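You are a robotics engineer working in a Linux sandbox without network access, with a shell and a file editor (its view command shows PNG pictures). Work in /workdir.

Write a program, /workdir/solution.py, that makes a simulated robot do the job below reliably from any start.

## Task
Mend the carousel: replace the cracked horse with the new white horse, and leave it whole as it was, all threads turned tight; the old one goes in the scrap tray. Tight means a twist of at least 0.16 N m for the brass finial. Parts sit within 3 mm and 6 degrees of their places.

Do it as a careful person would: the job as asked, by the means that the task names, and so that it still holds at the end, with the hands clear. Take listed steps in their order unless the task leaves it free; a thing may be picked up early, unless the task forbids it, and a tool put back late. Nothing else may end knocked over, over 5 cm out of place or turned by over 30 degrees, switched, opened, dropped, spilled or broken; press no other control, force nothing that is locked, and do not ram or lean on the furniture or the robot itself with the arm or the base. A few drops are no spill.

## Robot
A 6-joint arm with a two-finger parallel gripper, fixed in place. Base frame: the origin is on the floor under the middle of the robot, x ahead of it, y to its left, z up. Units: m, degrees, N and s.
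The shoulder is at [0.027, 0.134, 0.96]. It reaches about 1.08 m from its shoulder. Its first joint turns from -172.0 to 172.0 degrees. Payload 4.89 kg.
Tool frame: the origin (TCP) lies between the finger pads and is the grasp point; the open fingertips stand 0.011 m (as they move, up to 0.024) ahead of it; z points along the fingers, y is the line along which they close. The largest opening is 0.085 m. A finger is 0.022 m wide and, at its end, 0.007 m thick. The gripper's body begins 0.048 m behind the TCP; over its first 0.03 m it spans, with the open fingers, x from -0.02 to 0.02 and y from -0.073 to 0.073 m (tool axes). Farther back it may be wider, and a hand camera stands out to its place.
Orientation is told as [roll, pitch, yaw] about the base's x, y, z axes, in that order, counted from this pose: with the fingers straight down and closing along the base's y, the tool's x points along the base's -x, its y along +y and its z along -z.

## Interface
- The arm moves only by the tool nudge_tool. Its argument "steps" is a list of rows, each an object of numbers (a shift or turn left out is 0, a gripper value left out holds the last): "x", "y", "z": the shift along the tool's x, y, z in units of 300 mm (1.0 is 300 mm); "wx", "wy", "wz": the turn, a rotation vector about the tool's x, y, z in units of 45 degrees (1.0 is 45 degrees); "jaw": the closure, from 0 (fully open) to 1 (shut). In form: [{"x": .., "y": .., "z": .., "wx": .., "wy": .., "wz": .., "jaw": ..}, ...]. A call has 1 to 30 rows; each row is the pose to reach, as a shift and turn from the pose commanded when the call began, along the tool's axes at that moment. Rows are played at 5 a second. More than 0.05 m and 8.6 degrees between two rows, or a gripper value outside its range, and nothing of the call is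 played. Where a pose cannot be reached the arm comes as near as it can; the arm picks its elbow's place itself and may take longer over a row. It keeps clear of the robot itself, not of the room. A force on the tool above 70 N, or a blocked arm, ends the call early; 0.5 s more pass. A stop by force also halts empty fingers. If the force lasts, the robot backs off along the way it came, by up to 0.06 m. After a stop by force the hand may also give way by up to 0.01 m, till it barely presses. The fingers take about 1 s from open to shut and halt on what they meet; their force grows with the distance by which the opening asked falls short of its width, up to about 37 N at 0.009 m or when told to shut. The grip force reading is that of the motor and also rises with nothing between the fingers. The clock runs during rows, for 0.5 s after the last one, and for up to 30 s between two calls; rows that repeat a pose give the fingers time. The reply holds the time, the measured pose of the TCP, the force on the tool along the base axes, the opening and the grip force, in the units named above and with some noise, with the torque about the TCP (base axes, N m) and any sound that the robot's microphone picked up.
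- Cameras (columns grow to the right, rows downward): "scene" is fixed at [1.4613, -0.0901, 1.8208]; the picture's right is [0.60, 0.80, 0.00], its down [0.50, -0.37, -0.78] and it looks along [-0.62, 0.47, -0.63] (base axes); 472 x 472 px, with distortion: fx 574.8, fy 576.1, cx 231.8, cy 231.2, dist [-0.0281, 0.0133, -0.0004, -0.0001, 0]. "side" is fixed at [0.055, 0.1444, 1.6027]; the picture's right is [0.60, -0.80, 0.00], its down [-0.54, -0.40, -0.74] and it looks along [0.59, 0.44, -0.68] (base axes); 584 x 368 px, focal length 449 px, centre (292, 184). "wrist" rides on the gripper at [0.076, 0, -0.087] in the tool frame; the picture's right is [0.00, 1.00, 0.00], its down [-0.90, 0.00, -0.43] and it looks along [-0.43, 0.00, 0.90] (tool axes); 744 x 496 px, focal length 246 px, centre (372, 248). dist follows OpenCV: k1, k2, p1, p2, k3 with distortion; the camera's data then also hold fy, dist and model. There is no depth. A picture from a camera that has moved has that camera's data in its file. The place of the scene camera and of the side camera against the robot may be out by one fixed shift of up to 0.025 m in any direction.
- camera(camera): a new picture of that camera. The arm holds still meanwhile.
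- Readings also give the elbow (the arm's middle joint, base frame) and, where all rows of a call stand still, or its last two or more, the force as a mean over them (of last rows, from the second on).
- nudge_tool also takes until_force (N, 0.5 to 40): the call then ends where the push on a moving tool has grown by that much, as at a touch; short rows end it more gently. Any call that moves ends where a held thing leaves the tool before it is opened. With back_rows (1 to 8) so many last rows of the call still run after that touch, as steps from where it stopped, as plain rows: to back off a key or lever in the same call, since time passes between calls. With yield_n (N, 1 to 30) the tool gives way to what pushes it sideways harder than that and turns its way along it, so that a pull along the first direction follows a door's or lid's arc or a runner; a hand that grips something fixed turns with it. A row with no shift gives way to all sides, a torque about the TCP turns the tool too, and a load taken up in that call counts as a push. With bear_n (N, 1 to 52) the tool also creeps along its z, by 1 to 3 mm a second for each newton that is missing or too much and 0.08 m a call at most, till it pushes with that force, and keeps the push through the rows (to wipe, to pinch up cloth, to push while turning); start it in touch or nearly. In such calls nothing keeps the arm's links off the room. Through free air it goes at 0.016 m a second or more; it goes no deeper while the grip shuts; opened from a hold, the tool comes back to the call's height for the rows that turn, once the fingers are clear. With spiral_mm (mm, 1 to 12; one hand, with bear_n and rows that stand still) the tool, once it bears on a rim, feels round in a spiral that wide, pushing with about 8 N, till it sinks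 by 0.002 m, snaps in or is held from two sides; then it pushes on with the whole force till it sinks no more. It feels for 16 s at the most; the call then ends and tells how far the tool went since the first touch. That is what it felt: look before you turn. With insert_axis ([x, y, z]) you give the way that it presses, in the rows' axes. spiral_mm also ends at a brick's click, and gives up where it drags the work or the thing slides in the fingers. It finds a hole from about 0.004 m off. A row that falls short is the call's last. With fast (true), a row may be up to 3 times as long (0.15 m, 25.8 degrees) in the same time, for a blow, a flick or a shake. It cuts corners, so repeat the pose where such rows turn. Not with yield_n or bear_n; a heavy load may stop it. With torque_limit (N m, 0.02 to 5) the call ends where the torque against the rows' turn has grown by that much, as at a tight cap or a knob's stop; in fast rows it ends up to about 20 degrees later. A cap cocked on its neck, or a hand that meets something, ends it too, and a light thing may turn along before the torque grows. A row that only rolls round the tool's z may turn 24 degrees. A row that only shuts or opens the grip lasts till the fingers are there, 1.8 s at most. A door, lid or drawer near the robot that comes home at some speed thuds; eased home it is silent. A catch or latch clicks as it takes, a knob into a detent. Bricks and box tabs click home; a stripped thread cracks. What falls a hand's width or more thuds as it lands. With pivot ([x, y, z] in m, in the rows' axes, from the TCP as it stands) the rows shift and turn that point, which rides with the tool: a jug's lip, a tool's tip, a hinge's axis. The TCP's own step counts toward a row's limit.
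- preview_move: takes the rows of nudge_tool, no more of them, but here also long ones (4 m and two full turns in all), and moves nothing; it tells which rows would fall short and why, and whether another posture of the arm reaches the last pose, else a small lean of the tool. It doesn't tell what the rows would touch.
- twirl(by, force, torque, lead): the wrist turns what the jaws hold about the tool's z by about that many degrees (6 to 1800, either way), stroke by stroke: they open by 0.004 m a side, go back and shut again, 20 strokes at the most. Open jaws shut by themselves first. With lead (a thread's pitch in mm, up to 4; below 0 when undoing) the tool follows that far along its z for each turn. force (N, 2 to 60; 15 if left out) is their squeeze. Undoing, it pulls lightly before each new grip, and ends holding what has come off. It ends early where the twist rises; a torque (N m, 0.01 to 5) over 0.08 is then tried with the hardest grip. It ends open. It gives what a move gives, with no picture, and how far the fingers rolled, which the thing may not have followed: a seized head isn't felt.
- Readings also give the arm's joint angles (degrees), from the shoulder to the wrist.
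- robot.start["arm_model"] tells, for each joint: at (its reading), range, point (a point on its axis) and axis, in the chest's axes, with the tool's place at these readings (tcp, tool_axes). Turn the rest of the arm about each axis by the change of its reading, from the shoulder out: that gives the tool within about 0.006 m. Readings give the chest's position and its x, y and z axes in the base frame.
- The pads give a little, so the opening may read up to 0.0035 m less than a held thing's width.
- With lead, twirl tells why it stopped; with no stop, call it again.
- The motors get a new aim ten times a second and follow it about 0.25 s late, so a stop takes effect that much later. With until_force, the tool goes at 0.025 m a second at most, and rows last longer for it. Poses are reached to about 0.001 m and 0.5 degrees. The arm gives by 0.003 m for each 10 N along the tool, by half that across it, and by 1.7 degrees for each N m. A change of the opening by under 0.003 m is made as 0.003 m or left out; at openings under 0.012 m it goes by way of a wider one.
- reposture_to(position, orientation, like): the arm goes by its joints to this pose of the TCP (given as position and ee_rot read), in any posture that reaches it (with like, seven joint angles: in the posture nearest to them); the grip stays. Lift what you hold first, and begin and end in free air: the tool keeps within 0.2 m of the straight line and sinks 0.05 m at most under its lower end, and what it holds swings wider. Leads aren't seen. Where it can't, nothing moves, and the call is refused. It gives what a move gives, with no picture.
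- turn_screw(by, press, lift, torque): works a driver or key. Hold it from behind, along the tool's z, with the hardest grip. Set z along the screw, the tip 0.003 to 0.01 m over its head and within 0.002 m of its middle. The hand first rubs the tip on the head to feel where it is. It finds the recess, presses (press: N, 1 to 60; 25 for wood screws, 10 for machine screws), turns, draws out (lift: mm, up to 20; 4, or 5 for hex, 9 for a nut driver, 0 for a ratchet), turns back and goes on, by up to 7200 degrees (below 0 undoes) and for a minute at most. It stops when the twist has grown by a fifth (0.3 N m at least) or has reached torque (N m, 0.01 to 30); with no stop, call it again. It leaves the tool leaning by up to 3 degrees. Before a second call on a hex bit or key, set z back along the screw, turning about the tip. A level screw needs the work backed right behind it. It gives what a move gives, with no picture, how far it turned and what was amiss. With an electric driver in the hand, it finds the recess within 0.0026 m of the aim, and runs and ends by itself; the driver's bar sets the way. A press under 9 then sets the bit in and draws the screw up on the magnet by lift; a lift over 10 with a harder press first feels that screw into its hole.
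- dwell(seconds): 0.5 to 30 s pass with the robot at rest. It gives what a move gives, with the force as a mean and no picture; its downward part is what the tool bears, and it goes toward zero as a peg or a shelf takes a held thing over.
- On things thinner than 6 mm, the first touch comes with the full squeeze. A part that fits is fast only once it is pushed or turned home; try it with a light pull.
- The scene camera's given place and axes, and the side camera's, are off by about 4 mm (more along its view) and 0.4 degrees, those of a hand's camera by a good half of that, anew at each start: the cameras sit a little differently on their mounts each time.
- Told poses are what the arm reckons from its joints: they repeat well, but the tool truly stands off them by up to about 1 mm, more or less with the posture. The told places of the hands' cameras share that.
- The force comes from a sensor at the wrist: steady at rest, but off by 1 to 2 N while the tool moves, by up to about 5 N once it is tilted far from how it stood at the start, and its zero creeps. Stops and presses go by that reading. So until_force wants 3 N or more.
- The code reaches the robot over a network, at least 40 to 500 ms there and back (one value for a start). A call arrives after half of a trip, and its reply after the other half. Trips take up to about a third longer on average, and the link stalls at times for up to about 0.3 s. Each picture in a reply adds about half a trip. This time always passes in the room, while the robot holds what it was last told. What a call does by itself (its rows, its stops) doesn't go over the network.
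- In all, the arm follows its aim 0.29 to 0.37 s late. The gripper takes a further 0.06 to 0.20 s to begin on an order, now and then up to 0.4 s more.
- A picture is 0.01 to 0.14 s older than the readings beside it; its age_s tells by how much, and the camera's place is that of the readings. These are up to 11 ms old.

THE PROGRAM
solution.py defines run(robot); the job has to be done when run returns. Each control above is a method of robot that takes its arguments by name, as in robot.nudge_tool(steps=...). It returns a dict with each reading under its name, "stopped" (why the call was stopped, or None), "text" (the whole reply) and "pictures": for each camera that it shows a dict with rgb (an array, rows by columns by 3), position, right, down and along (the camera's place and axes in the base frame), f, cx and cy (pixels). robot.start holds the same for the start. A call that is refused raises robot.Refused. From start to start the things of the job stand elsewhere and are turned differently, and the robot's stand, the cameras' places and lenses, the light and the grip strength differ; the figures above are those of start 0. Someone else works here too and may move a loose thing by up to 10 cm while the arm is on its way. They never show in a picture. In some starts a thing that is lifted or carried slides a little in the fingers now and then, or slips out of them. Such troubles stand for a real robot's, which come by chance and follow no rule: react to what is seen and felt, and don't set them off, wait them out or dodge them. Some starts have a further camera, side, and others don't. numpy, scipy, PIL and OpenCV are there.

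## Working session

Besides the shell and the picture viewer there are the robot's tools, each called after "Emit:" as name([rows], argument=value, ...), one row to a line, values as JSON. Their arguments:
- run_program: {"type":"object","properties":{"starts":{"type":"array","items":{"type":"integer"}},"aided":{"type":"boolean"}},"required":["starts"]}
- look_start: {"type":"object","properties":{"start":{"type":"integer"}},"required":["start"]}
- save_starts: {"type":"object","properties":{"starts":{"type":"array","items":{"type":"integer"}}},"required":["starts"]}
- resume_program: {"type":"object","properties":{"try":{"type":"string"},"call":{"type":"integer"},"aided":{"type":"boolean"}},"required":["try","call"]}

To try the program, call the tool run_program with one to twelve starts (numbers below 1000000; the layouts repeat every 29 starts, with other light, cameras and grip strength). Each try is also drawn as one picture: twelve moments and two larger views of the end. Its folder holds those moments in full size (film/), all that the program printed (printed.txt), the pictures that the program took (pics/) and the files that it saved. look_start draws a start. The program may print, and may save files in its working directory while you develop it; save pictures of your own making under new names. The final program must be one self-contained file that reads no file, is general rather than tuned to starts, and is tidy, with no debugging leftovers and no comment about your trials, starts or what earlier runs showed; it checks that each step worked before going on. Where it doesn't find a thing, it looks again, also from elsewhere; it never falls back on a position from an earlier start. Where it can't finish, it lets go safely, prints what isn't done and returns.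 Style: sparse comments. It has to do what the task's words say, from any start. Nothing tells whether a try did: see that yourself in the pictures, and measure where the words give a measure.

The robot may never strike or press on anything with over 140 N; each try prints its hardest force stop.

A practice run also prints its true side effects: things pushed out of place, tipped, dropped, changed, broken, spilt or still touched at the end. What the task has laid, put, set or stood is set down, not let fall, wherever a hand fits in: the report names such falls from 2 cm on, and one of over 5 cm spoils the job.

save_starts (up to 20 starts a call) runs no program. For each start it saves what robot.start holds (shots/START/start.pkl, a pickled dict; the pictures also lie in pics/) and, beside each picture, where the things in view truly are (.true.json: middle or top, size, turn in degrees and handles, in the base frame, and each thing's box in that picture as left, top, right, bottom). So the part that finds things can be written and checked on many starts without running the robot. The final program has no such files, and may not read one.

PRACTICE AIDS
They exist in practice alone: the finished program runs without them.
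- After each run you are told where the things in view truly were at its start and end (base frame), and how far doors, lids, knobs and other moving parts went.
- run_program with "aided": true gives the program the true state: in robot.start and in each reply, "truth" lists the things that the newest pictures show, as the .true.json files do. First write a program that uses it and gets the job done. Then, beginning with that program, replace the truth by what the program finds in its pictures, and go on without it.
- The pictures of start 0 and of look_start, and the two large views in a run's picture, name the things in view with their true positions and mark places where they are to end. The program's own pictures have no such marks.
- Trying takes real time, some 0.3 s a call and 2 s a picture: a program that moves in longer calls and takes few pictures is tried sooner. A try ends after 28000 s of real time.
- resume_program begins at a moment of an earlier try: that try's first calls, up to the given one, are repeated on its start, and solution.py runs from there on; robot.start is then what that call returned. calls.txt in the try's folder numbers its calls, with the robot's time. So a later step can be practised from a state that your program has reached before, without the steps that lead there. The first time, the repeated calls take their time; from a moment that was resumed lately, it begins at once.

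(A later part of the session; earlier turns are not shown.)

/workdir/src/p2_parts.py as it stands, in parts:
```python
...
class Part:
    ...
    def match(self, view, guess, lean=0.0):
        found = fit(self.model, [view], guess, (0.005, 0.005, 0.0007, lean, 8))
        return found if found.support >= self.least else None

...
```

Emit:
run_program(starts=[1,3,4,5,6,7,8,9,10,11,12,14], aided=true)

```text
start 1: the program ran to its end; ended at 206 s after 110 calls; force stops 0; side effects: none; picture: runs/015_start1/film.png
truly, at the start (base frame, m): carousel base middle [0.474, 0.638, 0.899], turned 10.0 degrees; white horse middle [0.664, 0.503, 0.855], turned 13.0 degrees; white horse middle [0.523, 0.647, 0.891], turned 100.0 degrees; white horse middle [0.465, 0.687, 0.891], turned -170.0 degrees; white horse middle [0.425, 0.628, 0.891], turned -80.0 degrees; striped canopy middle [0.474, 0.638, 0.961], turned 10.0 degrees; brass finial middle [0.474, 0.638, 1.004], turned 10.0 degrees; cracked horse middle [0.483, 0.589, 0.891], turned 10.0 degrees; scrap tray top [0.255, 0.565, 0.804], turned 0.0 degrees
truly, at the end (base frame, m): carousel base middle [0.474, 0.638, 0.899], turned 10.0 degrees; white horse middle [0.664, 0.503, 0.855], turned 13.0 degrees; white horse middle [0.523, 0.647, 0.891], turned 100.0 degrees; white horse middle [0.465, 0.687, 0.891], turned -170.0 degrees; white horse middle [0.425, 0.628, 0.891], turned -80.0 degrees; striped canopy middle [0.809, 0.539, 0.827], turned 18.0 degrees; brass finial middle [0.481, 0.493, 0.815], turned 52.0 degrees; cracked horse middle [0.484, 0.589, 0.891], turned 10.0 degrees; scrap tray top [0.255, 0.565, 0.804], turned 0.0 degrees
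truly, parts that move: top wrapping sideboard drawer slides from 0 (shut) to 308 (open) mm: 0 at the start, 0 to 0 on the way, 0 at the end; right wrapping sideboard door turns from 0 (shut) to 108 (open) degrees: 0 at the start, 0 to 0 on the way, 0 at the end
v15 #100 188.8 find_cracked.search [0.3558, 0.4533, 1.2605] [0.1, 0.0, 77.0]
SPOT carousel v15 NOT FOUND 
TROUBLE the carousel is not found # 101
  #101 195.3 go.follow.play [0.3561, 0.4536, 1.3109] [0.1, -0.1, 77.0] F[0.7, -0.2, -0.5] T0.05 w0.0851 g0 q6 -34  
  #102 197.4 travel.go.follow.play [0.4102, 0.537, 1.1693] [0.1, 0.0, 77.0] F[0.7, -0.4, 0.0] T0.04 w0.0851 g0 q6 -32  
LOOK v16 #103 197.4  [0.4102, 0.537, 1.1693] [0.1, 0.0, 77.0]
  #104 199.8 travel.go.follow.play [0.259, 0.635, 1.1695] [-0.3, 0.2, 92.7] F[1.0, -0.8, -0.3] T0.01 w0.0851 g0 q6 -32  
LOOK v17 #105 199.8  [0.259, 0.635, 1.1695] [-0.3, 0.2, 92.7]
  #106 203.1 travel.go.follow.play [0.5499, 0.4214, 1.1698] [-0.1, 0.0, 60.6] F[0.5, -0.1, -0.5] T0.06 w0.0851 g0 q6 -32  
LOOK v18 #107 203.1  [0.5499, 0.4214, 1.1698] [-0.1, 0.0, 60.6]
  #108 205.8 travel.go.follow.play [0.3552, 0.4533, 1.2601] [0.2, 0.1, 76.9] F[0.9, -0.2, -0.2] T0.00 w0.0851 g0 q6 -34  
LOOK v19 #109 205.8  [0.3552, 0.4533, 1.2601] [0.2, 0.1, 76.9]

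start 3: the program ran to its end; ended at 417 s after 217 calls; force stops 0; side effects: none; picture: runs/015_start3/film.png
truly, at the start (base frame, m): carousel base middle [0.535, 0.653, 0.899], turned -1.0 degrees; white horse middle [0.747, 0.613, 0.855], turned -30.0 degrees; white horse middle [0.585, 0.653, 0.891], turned 89.0 degrees; white horse middle [0.485, 0.653, 0.891], turned -91.0 degrees; striped canopy middle [0.535, 0.653, 0.961], turned -1.0 degrees; brass finial middle [0.535, 0.653, 1.004], turned -1.0 degrees; cracked horse middle [0.535, 0.603, 0.891], turned -1.0 degrees; scrap tray top [0.305, 0.665, 0.804], turned 0.0 degrees
truly, at the end (base frame, m): carousel base middle [0.535, 0.654, 0.899], turned -1.0 degrees; white horse middle [0.536, 0.604, 0.891], turned -1.0 degrees; white horse middle [0.585, 0.654, 0.891], turned 89.0 degrees; striped canopy middle [0.536, 0.653, 0.961], turned -1.0 degrees; brass finial middle [0.535, 0.654, 1.004], turned -179.0 degrees; cracked horse middle [0.309, 0.67, 0.811], turned -179.0 degrees; scrap tray top [0.305, 0.665, 0.804], turned 0.0 degrees; scrap tray middle [0.305, 0.665, 0.817], turned 0.0 degrees
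truly, parts that move: top wrapping sideboard drawer slides from 0 (shut) to 308 (open) mm: 0 at the start, 0 to 0 on the way, 0 at the end

  #211 395.5 screw_on.regrip_finial.jaws.play [0.5355, 0.6535, 1.0144] [-0.2, -0.2, 148.0] F[-0.18, 0.7, 0.71] T0.00 w0.0340 g0 q6 -104  
  #212 397.1 screw_on.regrip_finial.roll.play [0.5356, 0.6535, 1.0144] [-0.2, -0.1, 90.3] F[-0.2, 0.4, 0.6] T0.00 w0.0340 g0 q6 -46  
  #213 398.4 screw_on.regrip_finial.jaws.play [0.5353, 0.6533, 1.0144] [0.2, -0.3, 90.3] F[-0.64, 0.66, 0.66] T-0.02 w0.0248 g34 q6 -46  
  #214 411.3 screw_on.twirl [0.5353, 0.6533, 1.0145] [0.1, -0.3, 76.7] F[0.1, 0.72, 0.96] T0.00 w0.0376 g0 q6 -32 the twist at the wrist rose to the torque asked for ['fingers rolled: 8.0', 'strokes: 2']
  #215 413.0 screw_on.release.jaws.play [0.5352, 0.6533, 1.0145] [0.1, -0.3, 76.7] F[0.14, 0.69, 0.94] T0.01 w0.0408 g0 q6 -32  
  #216 414.6 screw_on.release.go.follow.play [0.5353, 0.6534, 1.0447] [0.1, -0.3, 76.7] F[0.3, 0.6, 0.4] T-0.01 w0.0408 g0 q6 -32  
  #217 417.0 travel.go.follow.play [0.4649, 0.5562, 1.1694] [0.2, -0.1, 73.8] F[-0.1, 0.9, 0.3] T-0.01 w0.0408 g0 q6 -31

start 4: the program ran to its end; ended at 158 s after 78 calls; force stops 0; side effects: none; picture: runs/015_start4/film.png
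truly, at the start (base frame, m): carousel base middle [0.56, 0.641, 0.899], turned -15.0 degrees; white horse middle [0.738, 0.576, 0.855], turned -24.0 degrees; white horse middle [0.609, 0.629, 0.891], turned 75.0 degrees; white horse middle [0.512, 0.653, 0.891], turned -105.0 degrees; striped canopy middle [0.56, 0.641, 0.961], turned -15.0 degrees; brass finial middle [0.56, 0.641, 1.004], turned -15.0 degrees; cracked horse middle [0.549, 0.592, 0.891], turned -15.0 degrees; scrap tray top [0.355, 0.615, 0.804], turned 0.0 degrees
truly, at the end (base frame, m): carousel base middle [0.561, 0.641, 0.899], turned -15.0 degrees; white horse middle [0.738, 0.576, 0.855], turned -24.0 degrees; white horse middle [0.609, 0.629, 0.891], turned 75.0 degrees; white horse middle [0.512, 0.653, 0.891], turned -105.0 degrees; striped canopy middle [0.561, 0.641, 0.961], turned -15.0 degrees; brass finial middle [0.391, 0.796, 0.809], turned -169.0 degrees; cracked horse middle [0.549, 0.593, 0.891], turned -15.0 degrees; scrap tray top [0.355, 0.615, 0.804], turned 0.0 degrees
truly, parts that move: top wrapping sideboard drawer slides from 0 (shut) to 308 (open) mm: 0 at the start, 0 to 0 on the way, 0 at the end
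he measured one ['heard: thud']
TROUBLE the move was stopped: stopped in row 18: the held thing left the tool; the commanded pose is now the measured one # 69
  #69 145.6 go.follow.play [0.3419, 0.7797, 1.083] [0.0, -0.3, 71.1] F[-0.1, 0.3, 0.4] T-0.01 w0.0000 g31 q6 -10  
  #70 148.3 travel.go.follow.play [0.487, 0.5457, 1.1702] [-0.1, -0.1, 71.7] F[0.6, 1.0, 0.0] T-0.02 w0.0853 g0 q6 -31  
LOOK v07 #71 148.3  [0.487, 0.5457, 1.1702] [-0.1, -0.1, 71.7]
  #72 150.8 travel.go.follow.play [0.3445, 0.6572, 1.1701] [0.0, 0.1, 86.6] F[0.0, 0.1, 0.1] T0.00 w0.0853 g0 q6 -31  
LOOK v08 #73 150.8  [0.3445, 0.6572, 1.1701] [0.0, 0.1, 86.6]
  #74 154.3 travel.go.follow.play [0.617, 0.4196, 1.17] [0.1, 0.0, 57.1] F[-0.5, 1.0, 0.5] T0.01 w0.0853 g0 q6 -31  
LOOK v09 #75 154.3  [0.617, 0.4196, 1.17] [0.1, 0.0, 57.1]
  #76 157.1 travel.go.follow.play [0.4251, 0.4672, 1.2597] [0.1, -0.1, 71.9] F[0.4, 0.4, -0.3] T0.00 w0.0853 g0 q6 -33  
LOOK v10 #77 157.1  [0.4251, 0.4672, 1.2597] [0.1, -0.1, 71.9]

start 5: the program ran to its end; ended at 184 s after 102 calls; force stops 0; side effects: none; picture: runs/015_start5/film.png
truly, at the start (base frame, m): carousel base middle [0.47, 0.58, 0.899], turned 9.0 degrees; white horse middle [0.62, 0.542, 0.855], turned -11.0 degrees; white horse middle [0.519, 0.588, 0.891], turned 99.0 degrees; white horse middle [0.461, 0.629, 0.891], turned -171.0 degrees; white horse middle [0.42, 0.571, 0.891], turned -81.0 degrees; striped canopy middle [0.47, 0.58, 0.961], turned 9.0 degrees; brass finial middle [0.47, 0.58, 1.004], turned 9.0 degrees; cracked horse middle [0.478, 0.53, 0.891], turned 9.0 degrees; scrap tray top [0.255, 0.565, 0.804], turned 0.0 degrees
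truly, at the end (base frame, m): carousel base middle [0.47, 0.58, 0.899], turned 9.0 degrees; white horse middle [0.62, 0.542, 0.855], turned -11.0 degrees; white horse middle [0.519, 0.589, 0.891], turned 99.0 degrees; white horse middle [0.461, 0.629, 0.891], turned -171.0 degrees; white horse middle [0.42, 0.571, 0.891], turned -81.0 degrees; striped canopy middle [0.4, 0.75, 0.827], turned 20.0 degrees; brass finial middle [0.265, 0.72, 0.815], turned 81.0 degrees; cracked horse middle [0.478, 0.53, 0.891], turned 9.0 degrees; scrap tray top [0.255, 0.565, 0.804], turned 0.0 degrees
truly, parts that move: top wrapping sideboard drawer slides from 0 (shut) to 308 (open) mm: 0 at the start, 0 to 0 on the way, 0 at the end
OOK v15 #92 167.9 find_cracked.search [0.3424, 0.3989, 1.2605] [0.1, 0.1, 74.6]
SPOT carousel v15 NOT FOUND 
TROUBLE the carousel is not found # 93
  #93 174.2 go.follow.play [0.3424, 0.3989, 1.31] [0.1, 0.1, 74.6] F[-0.4, -0.1, -0.6] T0.01 w0.0851 g0 q6 -36  
  #94 176.2 travel.go.follow.play [0.4001, 0.4807, 1.1699] [0.1, 0.2, 74.6] F[-0.6, -0.4, 0.3] T0.02 w0.0851 g0 q6 -33  
LOOK v16 #95 176.2  [0.4001, 0.4807, 1.1699] [0.1, 0.2, 74.6]
  #96 178.3 travel.go.follow.play [0.2537, 0.5848, 1.1707] [0.1, 0.1, 91.7] F[0.4, -0.6, -0.2] T0.01 w0.0851 g0 q6 -33  
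LOOK v17 #97 178.3  [0.2537, 0.5848, 1.1707] [0.1, 0.1, 91.7]
  #98 181.5 travel.go.follow.play [0.5355, 0.3597, 1.1694] [0.0, -0.3, 57.3] F[-0.5, -0.5, -0.6] T0.02 w0.0851 g0 q6 -33  
LOOK v18 #99 181.5  [0.5355, 0.3597, 1.1694] [0.0, -0.3, 57.3]
  #100 183.9 travel.go.follow.play [0.3427, 0.3998, 1.2598] [0.1, 0.0, 74.6] F[-0.1, -0.4, -0.3] T0.02 w0.0851 g0 q6 -36  
LOOK v19 #101 183.9  [0.3427, 0.3998, 1.2598] [0.1, 0.0, 74.6]

start 6: the program ran to its end; ended at 406 s after 212 calls; force stops 0; side effects: none; picture: runs/015_start6/film.png
truly, at the start (base frame, m): carousel base middle [0.56, 0.669, 0.899], turned 21.0 degrees; white horse middle [0.628, 0.486, 0.855], turned 3.0 degrees; white horse middle [0.607, 0.688, 0.891], turned 111.0 degrees; white horse middle [0.541, 0.715, 0.891], turned -159.0 degrees; white horse middle [0.514, 0.65, 0.891], turned -69.0 degrees; striped canopy middle [0.56, 0.669, 0.961], turned 21.0 degrees; brass finial middle [0.56, 0.669, 1.004], turned 21.0 degrees; cracked horse middle [0.579, 0.622, 0.891], turned 21.0 degrees; scrap tray top [0.355, 0.565, 0.804], turned 0.0 degrees
truly, at the end (base frame, m): carousel base middle [0.56, 0.669, 0.899], turned 21.0 degrees; white horse middle [0.579, 0.622, 0.891], turned 20.0 degrees; white horse middle [0.606, 0.687, 0.891], turned 111.0 degrees; white horse middle [0.541, 0.715, 0.891], turned -159.0 degrees; white horse middle [0.514, 0.65, 0.891], turned -69.0 degrees; striped canopy middle [0.56, 0.669, 0.961], turned 21.0 degrees; brass finial middle [0.56, 0.669, 1.004], turned -152.0 degrees; cracked horse middle [0.358, 0.569, 0.811], turned -180.0 degrees; scrap tray top [0.362, 0.567, 0.804], turned 1.0 degrees; scrap tray middle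 [0.362, 0.567, 0.817], turned 1.0 degrees; wooden block middle [0.627, 0.486, 0.808], turned 3.0 degrees
truly, parts that move: top wrapping sideboard drawer slides from 0 (shut) to 308 (open) mm: 0 at the start, 0 to 0 on the way, 0 at the end; middle wrapping sideboard drawer slides from 0 (shut) to 308 (open) mm: 0 at the start, 0 to 0 on the way, 0 at the end
6 384.5 screw_on.regrip_finial.jaws.play [0.5597, 0.6686, 1.0145] [0.1, -0.1, 144.9] F[-0.57, 0.24, 0.21] T-0.01 w0.0339 g0 q6 -101  
  #207 386.1 screw_on.regrip_finial.roll.play [0.5597, 0.6686, 1.0146] [0.0, 0.0, 90.0] F[-0.6, -0.8, 0.2] T0.00 w0.0344 g0 q6 -46  
  #208 387.4 screw_on.regrip_finial.jaws.play [0.5598, 0.6686, 1.0146] [0.0, 0.0, 90.0] F[-0.31, -0.71, 0.1] T0.00 w0.0248 g33 q6 -46  
  #209 400.1 screw_on.twirl [0.5599, 0.6687, 1.0146] [0.0, 0.0, 73.9] F[-0.41, -0.31, 0.43] T-0.01 w0.0381 g0 q6 -30 the twist at the wrist rose to the torque asked for ['fingers rolled: 9.0', 'strokes: 2']
  #210 401.7 screw_on.release.jaws.play [0.5599, 0.6687, 1.0147] [0.0, 0.0, 73.9] F[-0.35, -0.29, 0.39] T-0.02 w0.0408 g0 q6 -30  
  #211 403.2 screw_on.release.go.follow.play [0.5598, 0.6687, 1.0445] [0.0, -0.1, 73.9] F[-0.6, -0.4, -0.3] T-0.02 w0.0408 g0 q6 -30  
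  #212 405.6 travel.go.follow.play [0.488, 0.5726, 1.1698] [0.0, -0.2, 73.4] F[-0.5, -0.1, 0.2] T-0.01 w0.0408 g0 q6 -31

start 7: the program ran to its end; ended at 415 s after 222 calls; force stops 0; side effects: none; picture: runs/015_start7/film.png
truly, at the start (base frame, m): carousel base middle [0.59, 0.6, 0.899], turned 8.0 degrees; white horse middle [0.781, 0.551, 0.855], turned -25.0 degrees; white horse middle [0.639, 0.608, 0.891], turned 98.0 degrees; white horse middle [0.581, 0.649, 0.891], turned -172.0 degrees; white horse middle [0.54, 0.592, 0.891], turned -82.0 degrees; striped canopy middle [0.59, 0.6, 0.961], turned 8.0 degrees; brass finial middle [0.59, 0.6, 1.004], turned 8.0 degrees; cracked horse middle [0.598, 0.55, 0.891], turned 8.0 degrees; scrap tray top [0.355, 0.615, 0.804], turned 0.0 degrees
truly, at the end (base frame, m): carousel base middle [0.59, 0.6, 0.899], turned 8.0 degrees; white horse middle [0.599, 0.55, 0.891], turned 8.0 degrees; white horse middle [0.639, 0.608, 0.891], turned 98.0 degrees; white horse middle [0.582, 0.649, 0.891], turned -172.0 degrees; white horse middle [0.541, 0.592, 0.891], turned -82.0 degrees; striped canopy middle [0.59, 0.6, 0.961], turned 8.0 degrees; brass finial middle [0.59, 0.6, 1.004], turned -162.0 degrees; cracked horse middle [0.355, 0.619, 0.811], turned -177.0 degrees; scrap tray top [0.355, 0.615, 0.804], turned 0.0 degrees; scrap tray middle [0.355, 0.615, 0.817], turned 0.0 degrees
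truly, parts that move: top wrapping sideboard drawer slides from 0 (shut) to 308 (open) mm: 0 at the start, 0 to 0 on the way, 0 at the end
 393.3 screw_on.regrip_finial.roll.play [0.5912, 0.599, 1.0156] [-0.3, -0.3, 90.2] F[-0.2, -0.1, 0.6] T0.00 w0.0348 g0 q6 -51  
  #217 394.4 screw_on.regrip_finial.settle.go.follow.play [0.5908, 0.5996, 1.0147] [0.1, 0.1, 90.2] F[0.0, -0.5, 0.6] T-0.01 w0.0348 g0 q6 -51  
  #218 396.0 screw_on.regrip_finial.jaws.play [0.5908, 0.5996, 1.0149] [0.1, 0.1, 90.2] F[0.08, -0.63, 0.62] T0.00 w0.0252 g33 q6 -51  
  #219 409.5 screw_on.twirl [0.5909, 0.5997, 1.0149] [0.0, 0.1, 63.4] F[0.33, -0.14, 0.63] T-0.01 w0.0388 g0 q6 -25 the twist at the wrist rose to the torque asked for ['fingers rolled: 21.0', 'strokes: 2']
  #220 411.0 screw_on.release.jaws.play [0.5909, 0.5997, 1.0149] [0.0, 0.1, 63.4] F[0.38, -0.16, 0.64] T-0.01 w0.0416 g0 q6 -25  
  #221 412.4 screw_on.release.go.follow.play [0.591, 0.5993, 1.0446] [0.0, 0.1, 63.4] F[-0.2, -0.2, -0.1] T-0.01 w0.0420 g0 q6 -25  
  #222 414.9 travel.go.follow.play [0.5111, 0.51, 1.1696] [0.0, -0.2, 68.5] F[0.3, -0.1, 0.5] T0.00 w0.0416 g0 q6 -31

start 8: the program ran to its end; ended at 549 s after 296 calls; force stops 0; side effects: none; picture: runs/015_start8/film.png
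truly, at the start (base frame, m): carousel base middle [0.514, 0.636, 0.899], turned -19.0 degrees; white horse middle [0.69, 0.474, 0.855], turned -3.0 degrees; white horse middle [0.561, 0.621, 0.891], turned 71.0 degrees; white horse middle [0.528, 0.684, 0.891], turned 161.0 degrees; white horse middle [0.466, 0.651, 0.891], turned -109.0 degrees; striped canopy middle [0.514, 0.636, 0.961], turned -19.0 degrees; brass finial middle [0.514, 0.636, 1.004], turned -19.0 degrees; cracked horse middle [0.499, 0.589, 0.891], turned -19.0 degrees; scrap tray top [0.305, 0.515, 0.804], turned 0.0 degrees; tissue box middle [0.049, 0.579, 0.836], turned 18.0 degrees; scrap tray middle [0.305, 0.515, 0.817], turned 0.0 degrees
truly, at the end (base frame, m): carousel base middle [0.514, 0.637, 0.899], turned -19.0 degrees; white horse middle [0.499, 0.589, 0.891], turned -18.0 degrees; white horse middle [0.562, 0.622, 0.891], turned 71.0 degrees; white horse middle [0.529, 0.684, 0.891], turned 161.0 degrees; white horse middle [0.466, 0.652, 0.891], turned -109.0 degrees; striped canopy middle [0.514, 0.636, 0.961], turned -19.0 degrees; brass finial middle [0.514, 0.637, 1.004], turned 171.0 degrees; cracked horse middle [0.303, 0.519, 0.811], turned -178.0 degrees; scrap tray top [0.305, 0.515, 0.804], turned 0.0 degrees; scrap tray middle [0.305, 0.515, 0.817], turned 0.0 degrees; wooden block middle [0.689, 0.473, 0.808], turned -3.0 degrees
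truly, parts that move: top wrapping sideboard drawer slides from 0 (shut) to 308 (open) mm: 0 at the start, 0 to 0 on the way, 0 at the end
 526.3 screw_on.regrip_finial.jaws.play [0.5145, 0.6369, 1.0147] [0.1, 0.2, 164.2] F[-0.03, -0.5, -0.78] T0.00 w0.0344 g0 q6 -120  
  #291 528.2 screw_on.regrip_finial.roll.play [0.5147, 0.6369, 1.0146] [0.0, 0.1, 89.7] F[0.1, -0.1, -0.6] T0.00 w0.0344 g0 q6 -45  
  #292 529.8 screw_on.regrip_finial.jaws.play [0.5142, 0.6369, 1.0147] [0.1, 0.1, 89.8] F[-1.09, -0.55, -0.52] T0.01 w0.0252 g36 q6 -45  
  #293 543.5 screw_on.twirl [0.5142, 0.637, 1.0146] [0.0, 0.1, 66.8] F[-0.3, -0.07, -0.31] T-0.02 w0.0377 g0 q6 -22 the twist at the wrist rose to the torque asked for ['fingers rolled: 16.0', 'strokes: 2']
  #294 545.2 screw_on.release.jaws.play [0.5142, 0.637, 1.0146] [0.0, 0.1, 66.8] F[-0.28, -0.05, -0.33] T-0.01 w0.0407 g0 q6 -22  
  #295 546.7 screw_on.release.go.follow.play [0.5141, 0.6371, 1.0449] [0.0, 0.1, 66.8] F[-0.8, -0.7, -0.9] T-0.01 w0.0407 g0 q6 -22  
  #296 549.2 travel.go.follow.play [0.4446, 0.5385, 1.1699] [0.0, -0.2, 74.5] F[-0.4, 0.2, -0.3] T-0.02 w0.0407 g0 q6 -32

start 9: the program ran to its end; ended at 426 s after 230 calls; force stops 0; side effects: none; picture: runs/015_start9/film.png
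truly, at the start (base frame, m): carousel base middle [0.522, 0.709, 0.899], turned 23.0 degrees; white horse middle [0.74, 0.655, 0.855], turned -22.0 degrees; white horse middle [0.568, 0.73, 0.891], turned 113.0 degrees; white horse middle [0.476, 0.689, 0.891], turned -67.0 degrees; striped canopy middle [0.522, 0.709, 0.961], turned 23.0 degrees; brass finial middle [0.522, 0.709, 1.004], turned 23.0 degrees; cracked horse middle [0.542, 0.664, 0.891], turned 23.0 degrees; scrap tray top [0.305, 0.715, 0.804], turned 0.0 degrees
truly, at the end (base frame, m): carousel base middle [0.522, 0.71, 0.899], turned 22.0 degrees; white horse middle [0.542, 0.665, 0.891], turned 22.0 degrees; white horse middle [0.568, 0.73, 0.891], turned 112.0 degrees; white horse middle [0.476, 0.691, 0.891], turned -68.0 degrees; striped canopy middle [0.522, 0.711, 0.961], turned 22.0 degrees; brass finial middle [0.522, 0.71, 1.004], turned -152.0 degrees; cracked horse middle [0.304, 0.721, 0.811], turned -162.0 degrees; scrap tray top [0.305, 0.715, 0.804], turned 0.0 degrees; scrap tray middle [0.305, 0.715, 0.817], turned 0.0 degrees
truly, parts that move: top wrapping sideboard drawer slides from 0 (shut) to 308 (open) mm: 0 at the start, 0 to 0 on the way, 0 at the end
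rew_on.regrip_finial.settle.go.follow.play [0.5232, 0.7094, 1.0155] [-0.1, -0.1, 90.1] F[0.2, -0.3, 0.2] T0.02 w0.0340 g0 q6 -42  
  #225 405.6 screw_on.regrip_finial.settle.go.follow.play [0.5222, 0.7096, 1.0144] [-0.1, -0.1, 89.6] F[0.1, -0.2, 0.5] T0.02 w0.0340 g0 q6 -42  
  #226 407.0 screw_on.regrip_finial.jaws.play [0.523, 0.7098, 1.0145] [-0.1, 0.3, 89.6] F[1.15, -0.07, 0.63] T-0.01 w0.0253 g35 q6 -42  
  #227 420.3 screw_on.twirl [0.5232, 0.7098, 1.0144] [0.0, 0.3, 73.9] F[0.02, 0.17, 0.36] T0.02 w0.0376 g0 q6 -26 the twist at the wrist rose to the torque asked for ['fingers rolled: 0.0', 'strokes: 2']
  #228 422.0 screw_on.release.jaws.play [0.5231, 0.7098, 1.0144] [0.0, 0.3, 73.9] F[0.03, 0.12, 0.33] T0.02 w0.0409 g0 q6 -26  
  #229 423.6 screw_on.release.go.follow.play [0.523, 0.7099, 1.0443] [-0.9, -2.3, 73.9] F[0.2, -0.3, -0.3] T0.02 w0.0409 g0 q6 -26  
  #230 425.9 travel.go.follow.play [0.4572, 0.6095, 1.1706] [0.0, 0.0, 76.8] F[0.4, 0.6, 0.6] T0.01 w0.0409 g0 q6 -30

start 10: the program ran to its end; ended at 388 s after 212 calls; force stops 0; side effects: none; picture: runs/015_start10/film.png
truly, at the start (base frame, m): carousel base middle [0.475, 0.674, 0.899], turned 20.0 degrees; white horse middle [0.649, 0.604, 0.855], turned -34.0 degrees; white horse middle [0.522, 0.692, 0.891], turned 110.0 degrees; white horse middle [0.457, 0.72, 0.891], turned -160.0 degrees; white horse middle [0.428, 0.656, 0.891], turned -70.0 degrees; striped canopy middle [0.475, 0.674, 0.961], turned 20.0 degrees; brass finial middle [0.475, 0.674, 1.004], turned 20.0 degrees; cracked horse middle [0.493, 0.627, 0.891], turned 20.0 degrees; scrap tray top [0.255, 0.665, 0.804], turned 0.0 degrees
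truly, at the end (base frame, m): carousel base middle [0.475, 0.674, 0.899], turned 20.0 degrees; white horse middle [0.493, 0.628, 0.891], turned 20.0 degrees; white horse middle [0.522, 0.692, 0.891], turned 110.0 degrees; white horse middle [0.457, 0.721, 0.891], turned -160.0 degrees; white horse middle [0.429, 0.656, 0.891], turned -70.0 degrees; striped canopy middle [0.476, 0.674, 0.961], turned 20.0 degrees; brass finial middle [0.475, 0.674, 1.004], turned -153.0 degrees; cracked horse middle [0.255, 0.668, 0.811], turned -165.0 degrees; scrap tray top [0.255, 0.665, 0.804], turned 0.0 degrees; scrap tray middle [0.255, 0.665, 0.817], turned 0.0 degrees; wooden block middle [0.649, 0.605, 0.808], turned -34.0 degrees
truly, parts that move: top wrapping sideboard drawer slides from 0 (shut) to 308 (open) mm: 0 at the start, 0 to 0 on the way, 0 at the end
67.1 screw_on.regrip_finial.jaws.play [0.4757, 0.674, 1.0149] [0.0, -0.1, 173.3] F[-0.31, -1.04, 0.04] T0.01 w0.0340 g0 q6 -125  
  #207 368.8 screw_on.regrip_finial.roll.play [0.4757, 0.674, 1.015] [-0.1, -0.1, 90.3] F[-0.5, -0.9, -0.1] T0.00 w0.0340 g0 q6 -42  
  #208 370.1 screw_on.regrip_finial.jaws.play [0.4753, 0.674, 1.015] [-0.1, -0.1, 90.3] F[-1.53, -0.86, 0.28] T-0.01 w0.0252 g38 q6 -42  
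  #209 382.5 screw_on.twirl [0.4753, 0.6741, 1.015] [-0.1, -0.1, 73.1] F[-0.25, -0.52, -0.24] T0.01 w0.0376 g0 q6 -24 the twist at the wrist rose to the torque asked for ['fingers rolled: 8.0', 'strokes: 2']
  #210 384.0 screw_on.release.jaws.play [0.4751, 0.6742, 1.0149] [-0.1, -0.1, 73.1] F[-0.27, -0.48, -0.3] T0.01 w0.0409 g0 q6 -24  
  #211 385.3 screw_on.release.go.follow.play [0.475, 0.674, 1.0452] [-0.1, -0.1, 73.1] F[-0.1, -0.3, -0.9] T-0.01 w0.0409 g0 q6 -24  
  #212 387.7 travel.go.follow.play [0.4119, 0.572, 1.17] [-0.2, -0.2, 78.2] F[-0.2, -0.5, -0.3] T-0.01 w0.0409 g0 q6 -31

start 11: the program ran to its end; ended at 437 s after 256 calls; force stops 0; side effects: none; picture: runs/015_start11/film.png
truly, at the start (base frame, m): carousel base middle [0.477, 0.629, 0.899], turned -10.0 degrees; white horse middle [0.655, 0.584, 0.855], turned -24.0 degrees; white horse middle [0.526, 0.622, 0.891], turned 80.0 degrees; white horse middle [0.484, 0.679, 0.891], turned 170.0 degrees; white horse middle [0.427, 0.637, 0.891], turned -100.0 degrees; striped canopy middle [0.477, 0.629, 0.961], turned -10.0 degrees; brass finial middle [0.477, 0.629, 1.004], turned -10.0 degrees; cracked horse middle [0.469, 0.58, 0.891], turned -10.0 degrees; scrap tray top [0.255, 0.615, 0.804], turned 0.0 degrees; scrap tray middle [0.255, 0.615, 0.817], turned 0.0 degrees
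truly, at the end (base frame, m): carousel base middle [0.477, 0.628, 0.899], turned -14.0 degrees; white horse middle [0.466, 0.579, 0.891], turned -15.0 degrees; white horse middle [0.525, 0.617, 0.891], turned 76.0 degrees; white horse middle [0.488, 0.677, 0.891], turned 166.0 degrees; white horse middle [0.428, 0.639, 0.891], turned -104.0 degrees; striped canopy middle [0.477, 0.627, 0.961], turned -14.0 degrees; brass finial middle [0.477, 0.628, 1.004], turned 179.0 degrees; cracked horse middle [0.254, 0.619, 0.811], turned 180.0 degrees; scrap tray top [0.255, 0.615, 0.804], turned 0.0 degrees; scrap tray middle [0.255, 0.615, 0.817], turned 0.0 degrees; wooden block middle [0.654, 0.584, 0.808], turned -24.0 degrees
truly, parts that move: top wrapping sideboard drawer slides from 0 (shut) to 308 (open) mm: 0 at the start, 0 to 0 on the way, 0 at the end
rip_finial.settle.go.follow.play [0.475, 0.6294, 1.0152] [0.0, 0.1, 90.0] F[-0.3, -0.2, -0.5] T0.01 w0.0340 g0 q6 -44  
  #251 417.6 screw_on.regrip_finial.settle.go.follow.play [0.4758, 0.6284, 1.0149] [0.0, 0.1, 90.0] F[-0.3, -0.2, -0.5] T0.01 w0.0340 g0 q6 -44  
  #252 418.9 screw_on.regrip_finial.jaws.play [0.4771, 0.6283, 1.0155] [-0.2, 0.1, 90.0] F[2.2, 0.59, -0.55] T0.02 w0.0252 g43 q6 -44  
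  #253 431.6 screw_on.twirl [0.4773, 0.6284, 1.0156] [-0.2, 0.1, 82.6] F[-0.44, -0.16, -0.27] T0.01 w0.0380 g0 q6 -36 the twist at the wrist rose to the torque asked for ['fingers rolled: 0.0', 'strokes: 2']
  #254 433.1 screw_on.release.jaws.play [0.4772, 0.6284, 1.0156] [-0.2, 0.1, 82.6] F[-0.42, -0.19, -0.3] T0.01 w0.0412 g0 q6 -36  
  #255 434.6 screw_on.release.go.follow.play [0.4767, 0.6281, 1.0456] [-0.2, 0.0, 82.6] F[-0.6, -0.1, -0.6] T0.00 w0.0412 g0 q6 -36  
  #256 436.9 travel.go.follow.play [0.4096, 0.5281, 1.1702] [-0.1, -0.3, 76.9] F[0.0, -0.2, -0.1] T0.01 w0.0412 g0 q6 -33

start 12: the program ran to its end; ended at 432 s after 223 calls; force stops 0; side effects: none; picture: runs/015_start12/film.png
truly, at the start (base frame, m): carousel base middle [0.475, 0.643, 0.899], turned 13.0 degrees; white horse middle [0.677, 0.521, 0.855], turned 18.0 degrees; white horse middle [0.523, 0.655, 0.891], turned 103.0 degrees; white horse middle [0.426, 0.631, 0.891], turned -77.0 degrees; striped canopy middle [0.475, 0.643, 0.961], turned 13.0 degrees; brass finial middle [0.475, 0.643, 1.004], turned 13.0 degrees; cracked horse middle [0.487, 0.595, 0.891], turned 13.0 degrees; scrap tray top [0.255, 0.565, 0.804], turned 0.0 degrees; scrap tray middle [0.255, 0.565, 0.817], turned 0.0 degrees
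truly, at the end (base frame, m): carousel base middle [0.475, 0.643, 0.899], turned 13.0 degrees; white horse middle [0.488, 0.594, 0.891], turned 13.0 degrees; white horse middle [0.524, 0.655, 0.891], turned 103.0 degrees; striped canopy middle [0.476, 0.643, 0.961], turned 13.0 degrees; brass finial middle [0.475, 0.643, 1.004], turned -158.0 degrees; cracked horse middle [0.253, 0.568, 0.811], turned -178.0 degrees; scrap tray top [0.255, 0.566, 0.804], turned 0.0 degrees; scrap tray middle [0.255, 0.566, 0.817], turned 0.0 degrees; wooden block middle [0.676, 0.52, 0.808], turned 18.0 degrees
truly, parts that move: top wrapping sideboard drawer slides from 0 (shut) to 308 (open) mm: 0 at the start, 0 to 0 on the way, 0 at the end
one 
  #217 408.9 screw_on.regrip_finial.jaws.play [0.4751, 0.6428, 1.0146] [0.0, 0.0, 158.7] F[0.38, -0.48, 0.51] T0.02 w0.0348 g0 q6 -112  
  #218 410.5 screw_on.regrip_finial.roll.play [0.475, 0.6428, 1.0146] [-0.1, 0.0, 90.0] F[0.4, -0.2, 0.5] T0.02 w0.0348 g0 q6 -43  
  #219 411.9 screw_on.regrip_finial.jaws.play [0.4751, 0.6428, 1.0146] [-0.1, 0.0, 90.1] F[0.72, -0.15, 0.46] T0.02 w0.0252 g31 q6 -43  
  #220 425.8 screw_on.twirl [0.4751, 0.6428, 1.0146] [-0.1, 0.0, 66.9] F[0.23, -0.27, 0.54] T0.01 w0.0388 g0 q6 -20 the twist at the wrist rose to the torque asked for ['fingers rolled: 20.0', 'strokes: 2']
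  #221 427.5 screw_on.release.jaws.play [0.4751, 0.6428, 1.0146] [-0.1, 0.0, 66.9] F[0.24, -0.23, 0.52] T0.01 w0.0420 g0 q6 -20  
  #222 428.9 screw_on.release.go.follow.play [0.475, 0.6429, 1.0444] [-0.1, 0.0, 66.9] F[0.6, -0.2, 0.1] T0.01 w0.0420 g0 q6 -20  
  #223 431.4 travel.go.follow.play [0.4106, 0.5424, 1.1698] [0.1, 0.1, 77.0] F[0.1, 0.0, 0.4] T0.02 w0.0420 g0 q6 -32

start 14: the program ran to its end; ended at 309 s after 183 calls; force stops 0; side effects: none; picture: runs/015_start14/film.png
truly, at the start (base frame, m): carousel base middle [0.517, 0.594, 0.899], turned 4.0 degrees; white horse middle [0.749, 0.622, 0.855], turned -5.0 degrees; white horse middle [0.567, 0.598, 0.891], turned 94.0 degrees; white horse middle [0.512, 0.644, 0.891], turned -176.0 degrees; white horse middle [0.467, 0.59, 0.891], turned -86.0 degrees; striped canopy middle [0.517, 0.594, 0.961], turned 4.0 degrees; brass finial middle [0.517, 0.594, 1.004], turned 4.0 degrees; cracked horse middle [0.521, 0.544, 0.891], turned 4.0 degrees; scrap tray top [0.305, 0.615, 0.804], turned 0.0 degrees
truly, at the end (base frame, m): carousel base middle [0.518, 0.592, 0.899], turned 4.0 degrees; white horse middle [0.522, 0.542, 0.891], turned 4.0 degrees; white horse middle [0.567, 0.597, 0.891], turned 94.0 degrees; white horse middle [0.513, 0.642, 0.891], turned -176.0 degrees; white horse middle [0.468, 0.588, 0.891], turned -86.0 degrees; striped canopy middle [0.518, 0.592, 0.961], turned 4.0 degrees; brass finial middle [0.518, 0.592, 1.01], turned -33.0 degrees; cracked horse middle [0.305, 0.617, 0.811], turned -177.0 degrees; scrap tray top [0.305, 0.616, 0.804], turned 0.0 degrees
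truly, parts that move: top wrapping sideboard drawer slides from 0 (shut) to 308 (open) mm: 0 at the start, 0 to 0 on the way, 0 at the end
fast.play [0.5166, 0.5932, 1.0234] [0.9, 0.6, -34.2] F[-0.7, 1.1, 2.3] T-0.03 w0.0253 g42 q6 76  
TROUBLE the thread has not caught # 174
  #174 297.4 go.follow.play [0.5165, 0.5936, 1.0737] [0.8, 0.1, -34.2] F[0.1, -0.5, -1.4] T-0.03 w0.0253 g42 q6 76  
  #175 301.3 travel.go.follow.play [0.443, 0.4982, 1.1699] [-0.1, 0.1, 72.4] F[0.4, 0.0, -0.6] T-0.04 w0.0851 g0 q6 -32  
LOOK v30 #176 301.3  [0.443, 0.4982, 1.1699] [-0.1, 0.1, 72.4]
  #177 303.4 travel.go.follow.play [0.2998, 0.6079, 1.1694] [-0.2, 0.2, 88.7] F[0.6, -0.4, -0.2] T-0.03 w0.0851 g0 q6 -32  
LOOK v31 #178 303.4  [0.2998, 0.6079, 1.1694] [-0.2, 0.2, 88.7]
  #179 306.4 travel.go.follow.play [0.5743, 0.3724, 1.1698] [0.0, 0.0, 56.1] F[0.0, -0.4, 0.2] T-0.03 w0.0851 g0 q6 -32  
LOOK v32 #180 306.4  [0.5743, 0.3724, 1.1698] [0.0, 0.0, 56.1]
  #181 308.7 travel.go.follow.play [0.3819, 0.4197, 1.2601] [0.2, 0.1, 72.6] F[0.3, -0.4, -0.2] T-0.02 w0.0851 g0 q6 -35  
LOOK v33 #182 308.7  [0.3819, 0.4197, 1.2601] [0.2, 0.1, 72.6]
```

```bash
cd /workdir; python3 - <<'E'
import glob,re
for d in sorted(glob.glob('runs/015_*'),key=lambda s:int(s.split('start')[1])):
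    L=open(d+'/printed.txt').read().split('\n')
    h=[]
    for l in L:
        m=re.match(r'HAND (\w+).*lean ([\d.]+) sup ([-\d.]+) moved \[(.*?)\]',l)
        if m:
            v=[float(x) for x in m[4].split()]
            if max(map(abs,v))>1.2 or float(m[3])<0.5 or (float(m[2])>2.5 and float(m[2])<60): h.append((m[1],m[2],m[3],v))
    print(d[9:], 'NF',[l.split()[1:3] for l in L if 'NOT FOUND' in l][:7], 'touch',sum('seat.touch' in l for l in L), h, [l for l in L if 'heard' in l and 'thud' in l and print(l[:150])])
E
grep -E "screw_on" runs/015_start14/printed.txt | tail -14 | cut -c1-190; grep -E "^(HAND|SPOT)" runs/015_start14/printed.txt | tail -5
```

```text
start1 NF [['carousel', 'v11'], ['carousel', 'v12'], ['carousel', 'v13'], ['carousel', 'v14'], ['carousel', 'v15']] touch 0 [('finial', '1.2', '0.49', [0.5, 0.3, 0.2])] []
start3 NF [['carousel', 'v11'], ['carousel', 'v26']] touch 3 [] []
  #68 139.3 unscrew.travel.go.follow.play [0.3418, 0.7798, 1.0327] [0.0, -0.3, 71.1] F[0.0, 0.4, 0.3] T0.00 w0.0000 g30 q6 -10 stopped in row 18: the 
start4 NF [] touch 0 [] []
start5 NF [['carousel', 'v11'], ['carousel', 'v12'], ['carousel', 'v13'], ['carousel', 'v14'], ['carousel', 'v15']] touch 0 [] []
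start6 NF [['carousel', 'v25']] touch 3 [('finial', '1.3', '0.48', [-0.1, -0.6, 0.4]), ('finial', '0.5', '0.48', [0.3, -0.3, 0.1])] []
start7 NF [['carousel', 'v11'], ['carousel', 'v26']] touch 3 [('finial', '0.2', '0.49', [0.1, 0.4, -0.1])] []
start8 NF [['tray', 'v14'], ['carousel', 'v25'], ['carousel', 'v26'], ['carousel', 'v27'], ['carousel', 'v28'], ['carousel', 'v29'], ['carousel', 'v30']] touch 21 [('canopy', '0.2', '0.78', [-0.1, -0.2, -3.0]), ('new', '0.6', '0.84', [-1.3, -0.4, -0.2]), ('canopy', '0.6', '0.79', [-0.8, -1.4, -5.2]), ('finial', '0.2', '0.45', [0.6, -0.6, -0.1])] []
start9 NF [['carousel', 'v11'], ['carousel', 'v26'], ['carousel', 'v31'], ['carousel', 'v32']] touch 5 [] []
start10 NF [['carousel', 'v11'], ['carousel', 'v27']] touch 3 [] []
start11 NF [['carousel', 'v25'], ['carousel', 'v30'], ['carousel', 'v31'], ['carousel', 'v32'], ['carousel', 'v33'], ['carousel', 'v34'], ['carousel', 'v35']] touch 9 [('cracked', '77.8', '0.87', [-1.5, -0.3, -0.2]), ('finial', '0.3', '0.48', [0.3, -0.1, -0.0])] []
start12 NF [['carousel', 'v11'], ['carousel', 'v26']] touch 3 [('canopy', '0.4', '0.76', [-0.0, -0.2, -2.2])] []
start14 NF [['carousel', 'v25']] touch 3 [] []
  #160 270.7 screw_on.travel.go.follow.play [0.5159, 0.5933, 1.0321] [-0.1, 0.1, 90.2] F[0.4, -0.4, -1.1] T-0.02 w0.0253 g42 q6 -48  
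LOOK v29 #161 270.7 screw_on.look [0.5159, 0.5933, 1.0321] [-0.1, 0.1, 90.2]
  #162 272.8 screw_on.roll.play [0.5161, 0.5934, 1.0317] [0.1, 0.0, -158.2] F[0.4, -0.4, -0.8] T-0.03 w0.0253 g42 q6 -160  
  #163 273.9 screw_on.seat.settle.go.follow.play [0.5162, 0.5932, 1.026] [0.5, 0.1, -158.3] F[0.3, -0.7, -0.5] T-0.01 w0.0253 g42 q6 -159  
  #164 275.0 screw_on.seat.settle.go.follow.play [0.5162, 0.5932, 1.0262] [0.5, 0.2, -158.3] F[0.2, -0.8, -0.5] T-0.01 w0.0253 g42 q6 -159  
  #165 276.1 screw_on.seat.settle.go.follow.play [0.5164, 0.5933, 1.0272] [0.5, 0.2, -158.3] F[0.3, -0.4, -0.5] T-0.02 w0.0253 g42 q6 -159  
  #166 277.2 screw_on.seat.feel [0.5164, 0.5933, 1.0272] [0.5, 0.2, -158.3] F[0.14, -0.61, -0.62] T-0.03 w0.0253 g42 q6 -159  
  #167 278.8 screw_on.seat.touch.follow.play [0.5165, 0.5937, 1.0212] [0.6, 0.5, -158.3] F[1.4, 0.6, -1.2] T-0.03 w0.0253 g42 q6 -159 stopped in row 5: the force on the tool changed by as mu
  #168 283.9 screw_on.go.follow.play [0.5161, 0.5937, 1.0223] [0.4, 0.4, 47.0] F[-1.2, -2.7, -0.6] T-0.03 w0.0253 g42 q6 -5  
  #169 287.1 screw_on.go.follow.play [0.516, 0.5934, 1.0223] [0.8, 0.6, -34.3] F[-2.3, 0.9, -0.9] T-0.03 w0.0253 g42 q6 76  
  #170 288.1 screw_on.finial_is_fast.feel [0.516, 0.5934, 1.0223] [0.8, 0.6, -34.3] F[-2.1, 1.04, -0.96] T-0.03 w0.0253 g42 q6 76  
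  #171 289.3 screw_on.finial_is_fast.play [0.517, 0.5926, 1.0246] [0.8, 0.5, -34.2] F[0.2, -0.3, -0.8] T-0.04 w0.0253 g42 q6 76  
  #172 290.4 screw_on.finial_is_fast.feel [0.5169, 0.5927, 1.0245] [0.8, 0.5, -34.2] F[0.18, -0.33, -0.84] T-0.05 w0.0253 g42 q6 76  
  #173 291.5 screw_on.finial_is_fast.play [0.5166, 0.5932, 1.0234] [0.9, 0.6, -34.2] F[-0.7, 1.1, 2.3] T-0.03 w0.0253 g42 q6 76  
SPOT canopy v26 [516.  593.6 933.1] yaw -26.0 lean 0.0 sup 0.86  TRUE [0.517, 0.594, 0.961] yaw 4.0 tilt 0 z [0.934, 0.989]
SPOT finial v27 [656.1 538.5 800. ] yaw 76.0 lean 0.0 sup 0.85  TRUE [0.657, 0.539, 0.815] yaw 45.0 tilt 0 z [0.8, 0.83]
HAND finial [655.8 538.3 820.1] yaw 76.0 lean 0.4 sup 0.79 moved [-0.5  0.1 -0. ]  TRUE [0.657, 0.539, 0.835] yaw 45.0 tilt 0 z [0.82, 0.85]
HAND finial [ 516.3  592.8 1006.4] yaw 124.1 lean 0.8 sup 0.51 moved [ 0.3 -0.4  0.2]  TRUE [0.516, 0.594, 1.021] yaw 93.0 tilt 0 z [1.006, 1.036]
SPOT canopy v29 [516.4 593.3 933.2] yaw -26.1 lean 0.0 sup 0.83  TRUE [0.517, 0.594, 0.961] yaw 4.0 tilt 0 z [0.934, 0.989]
```

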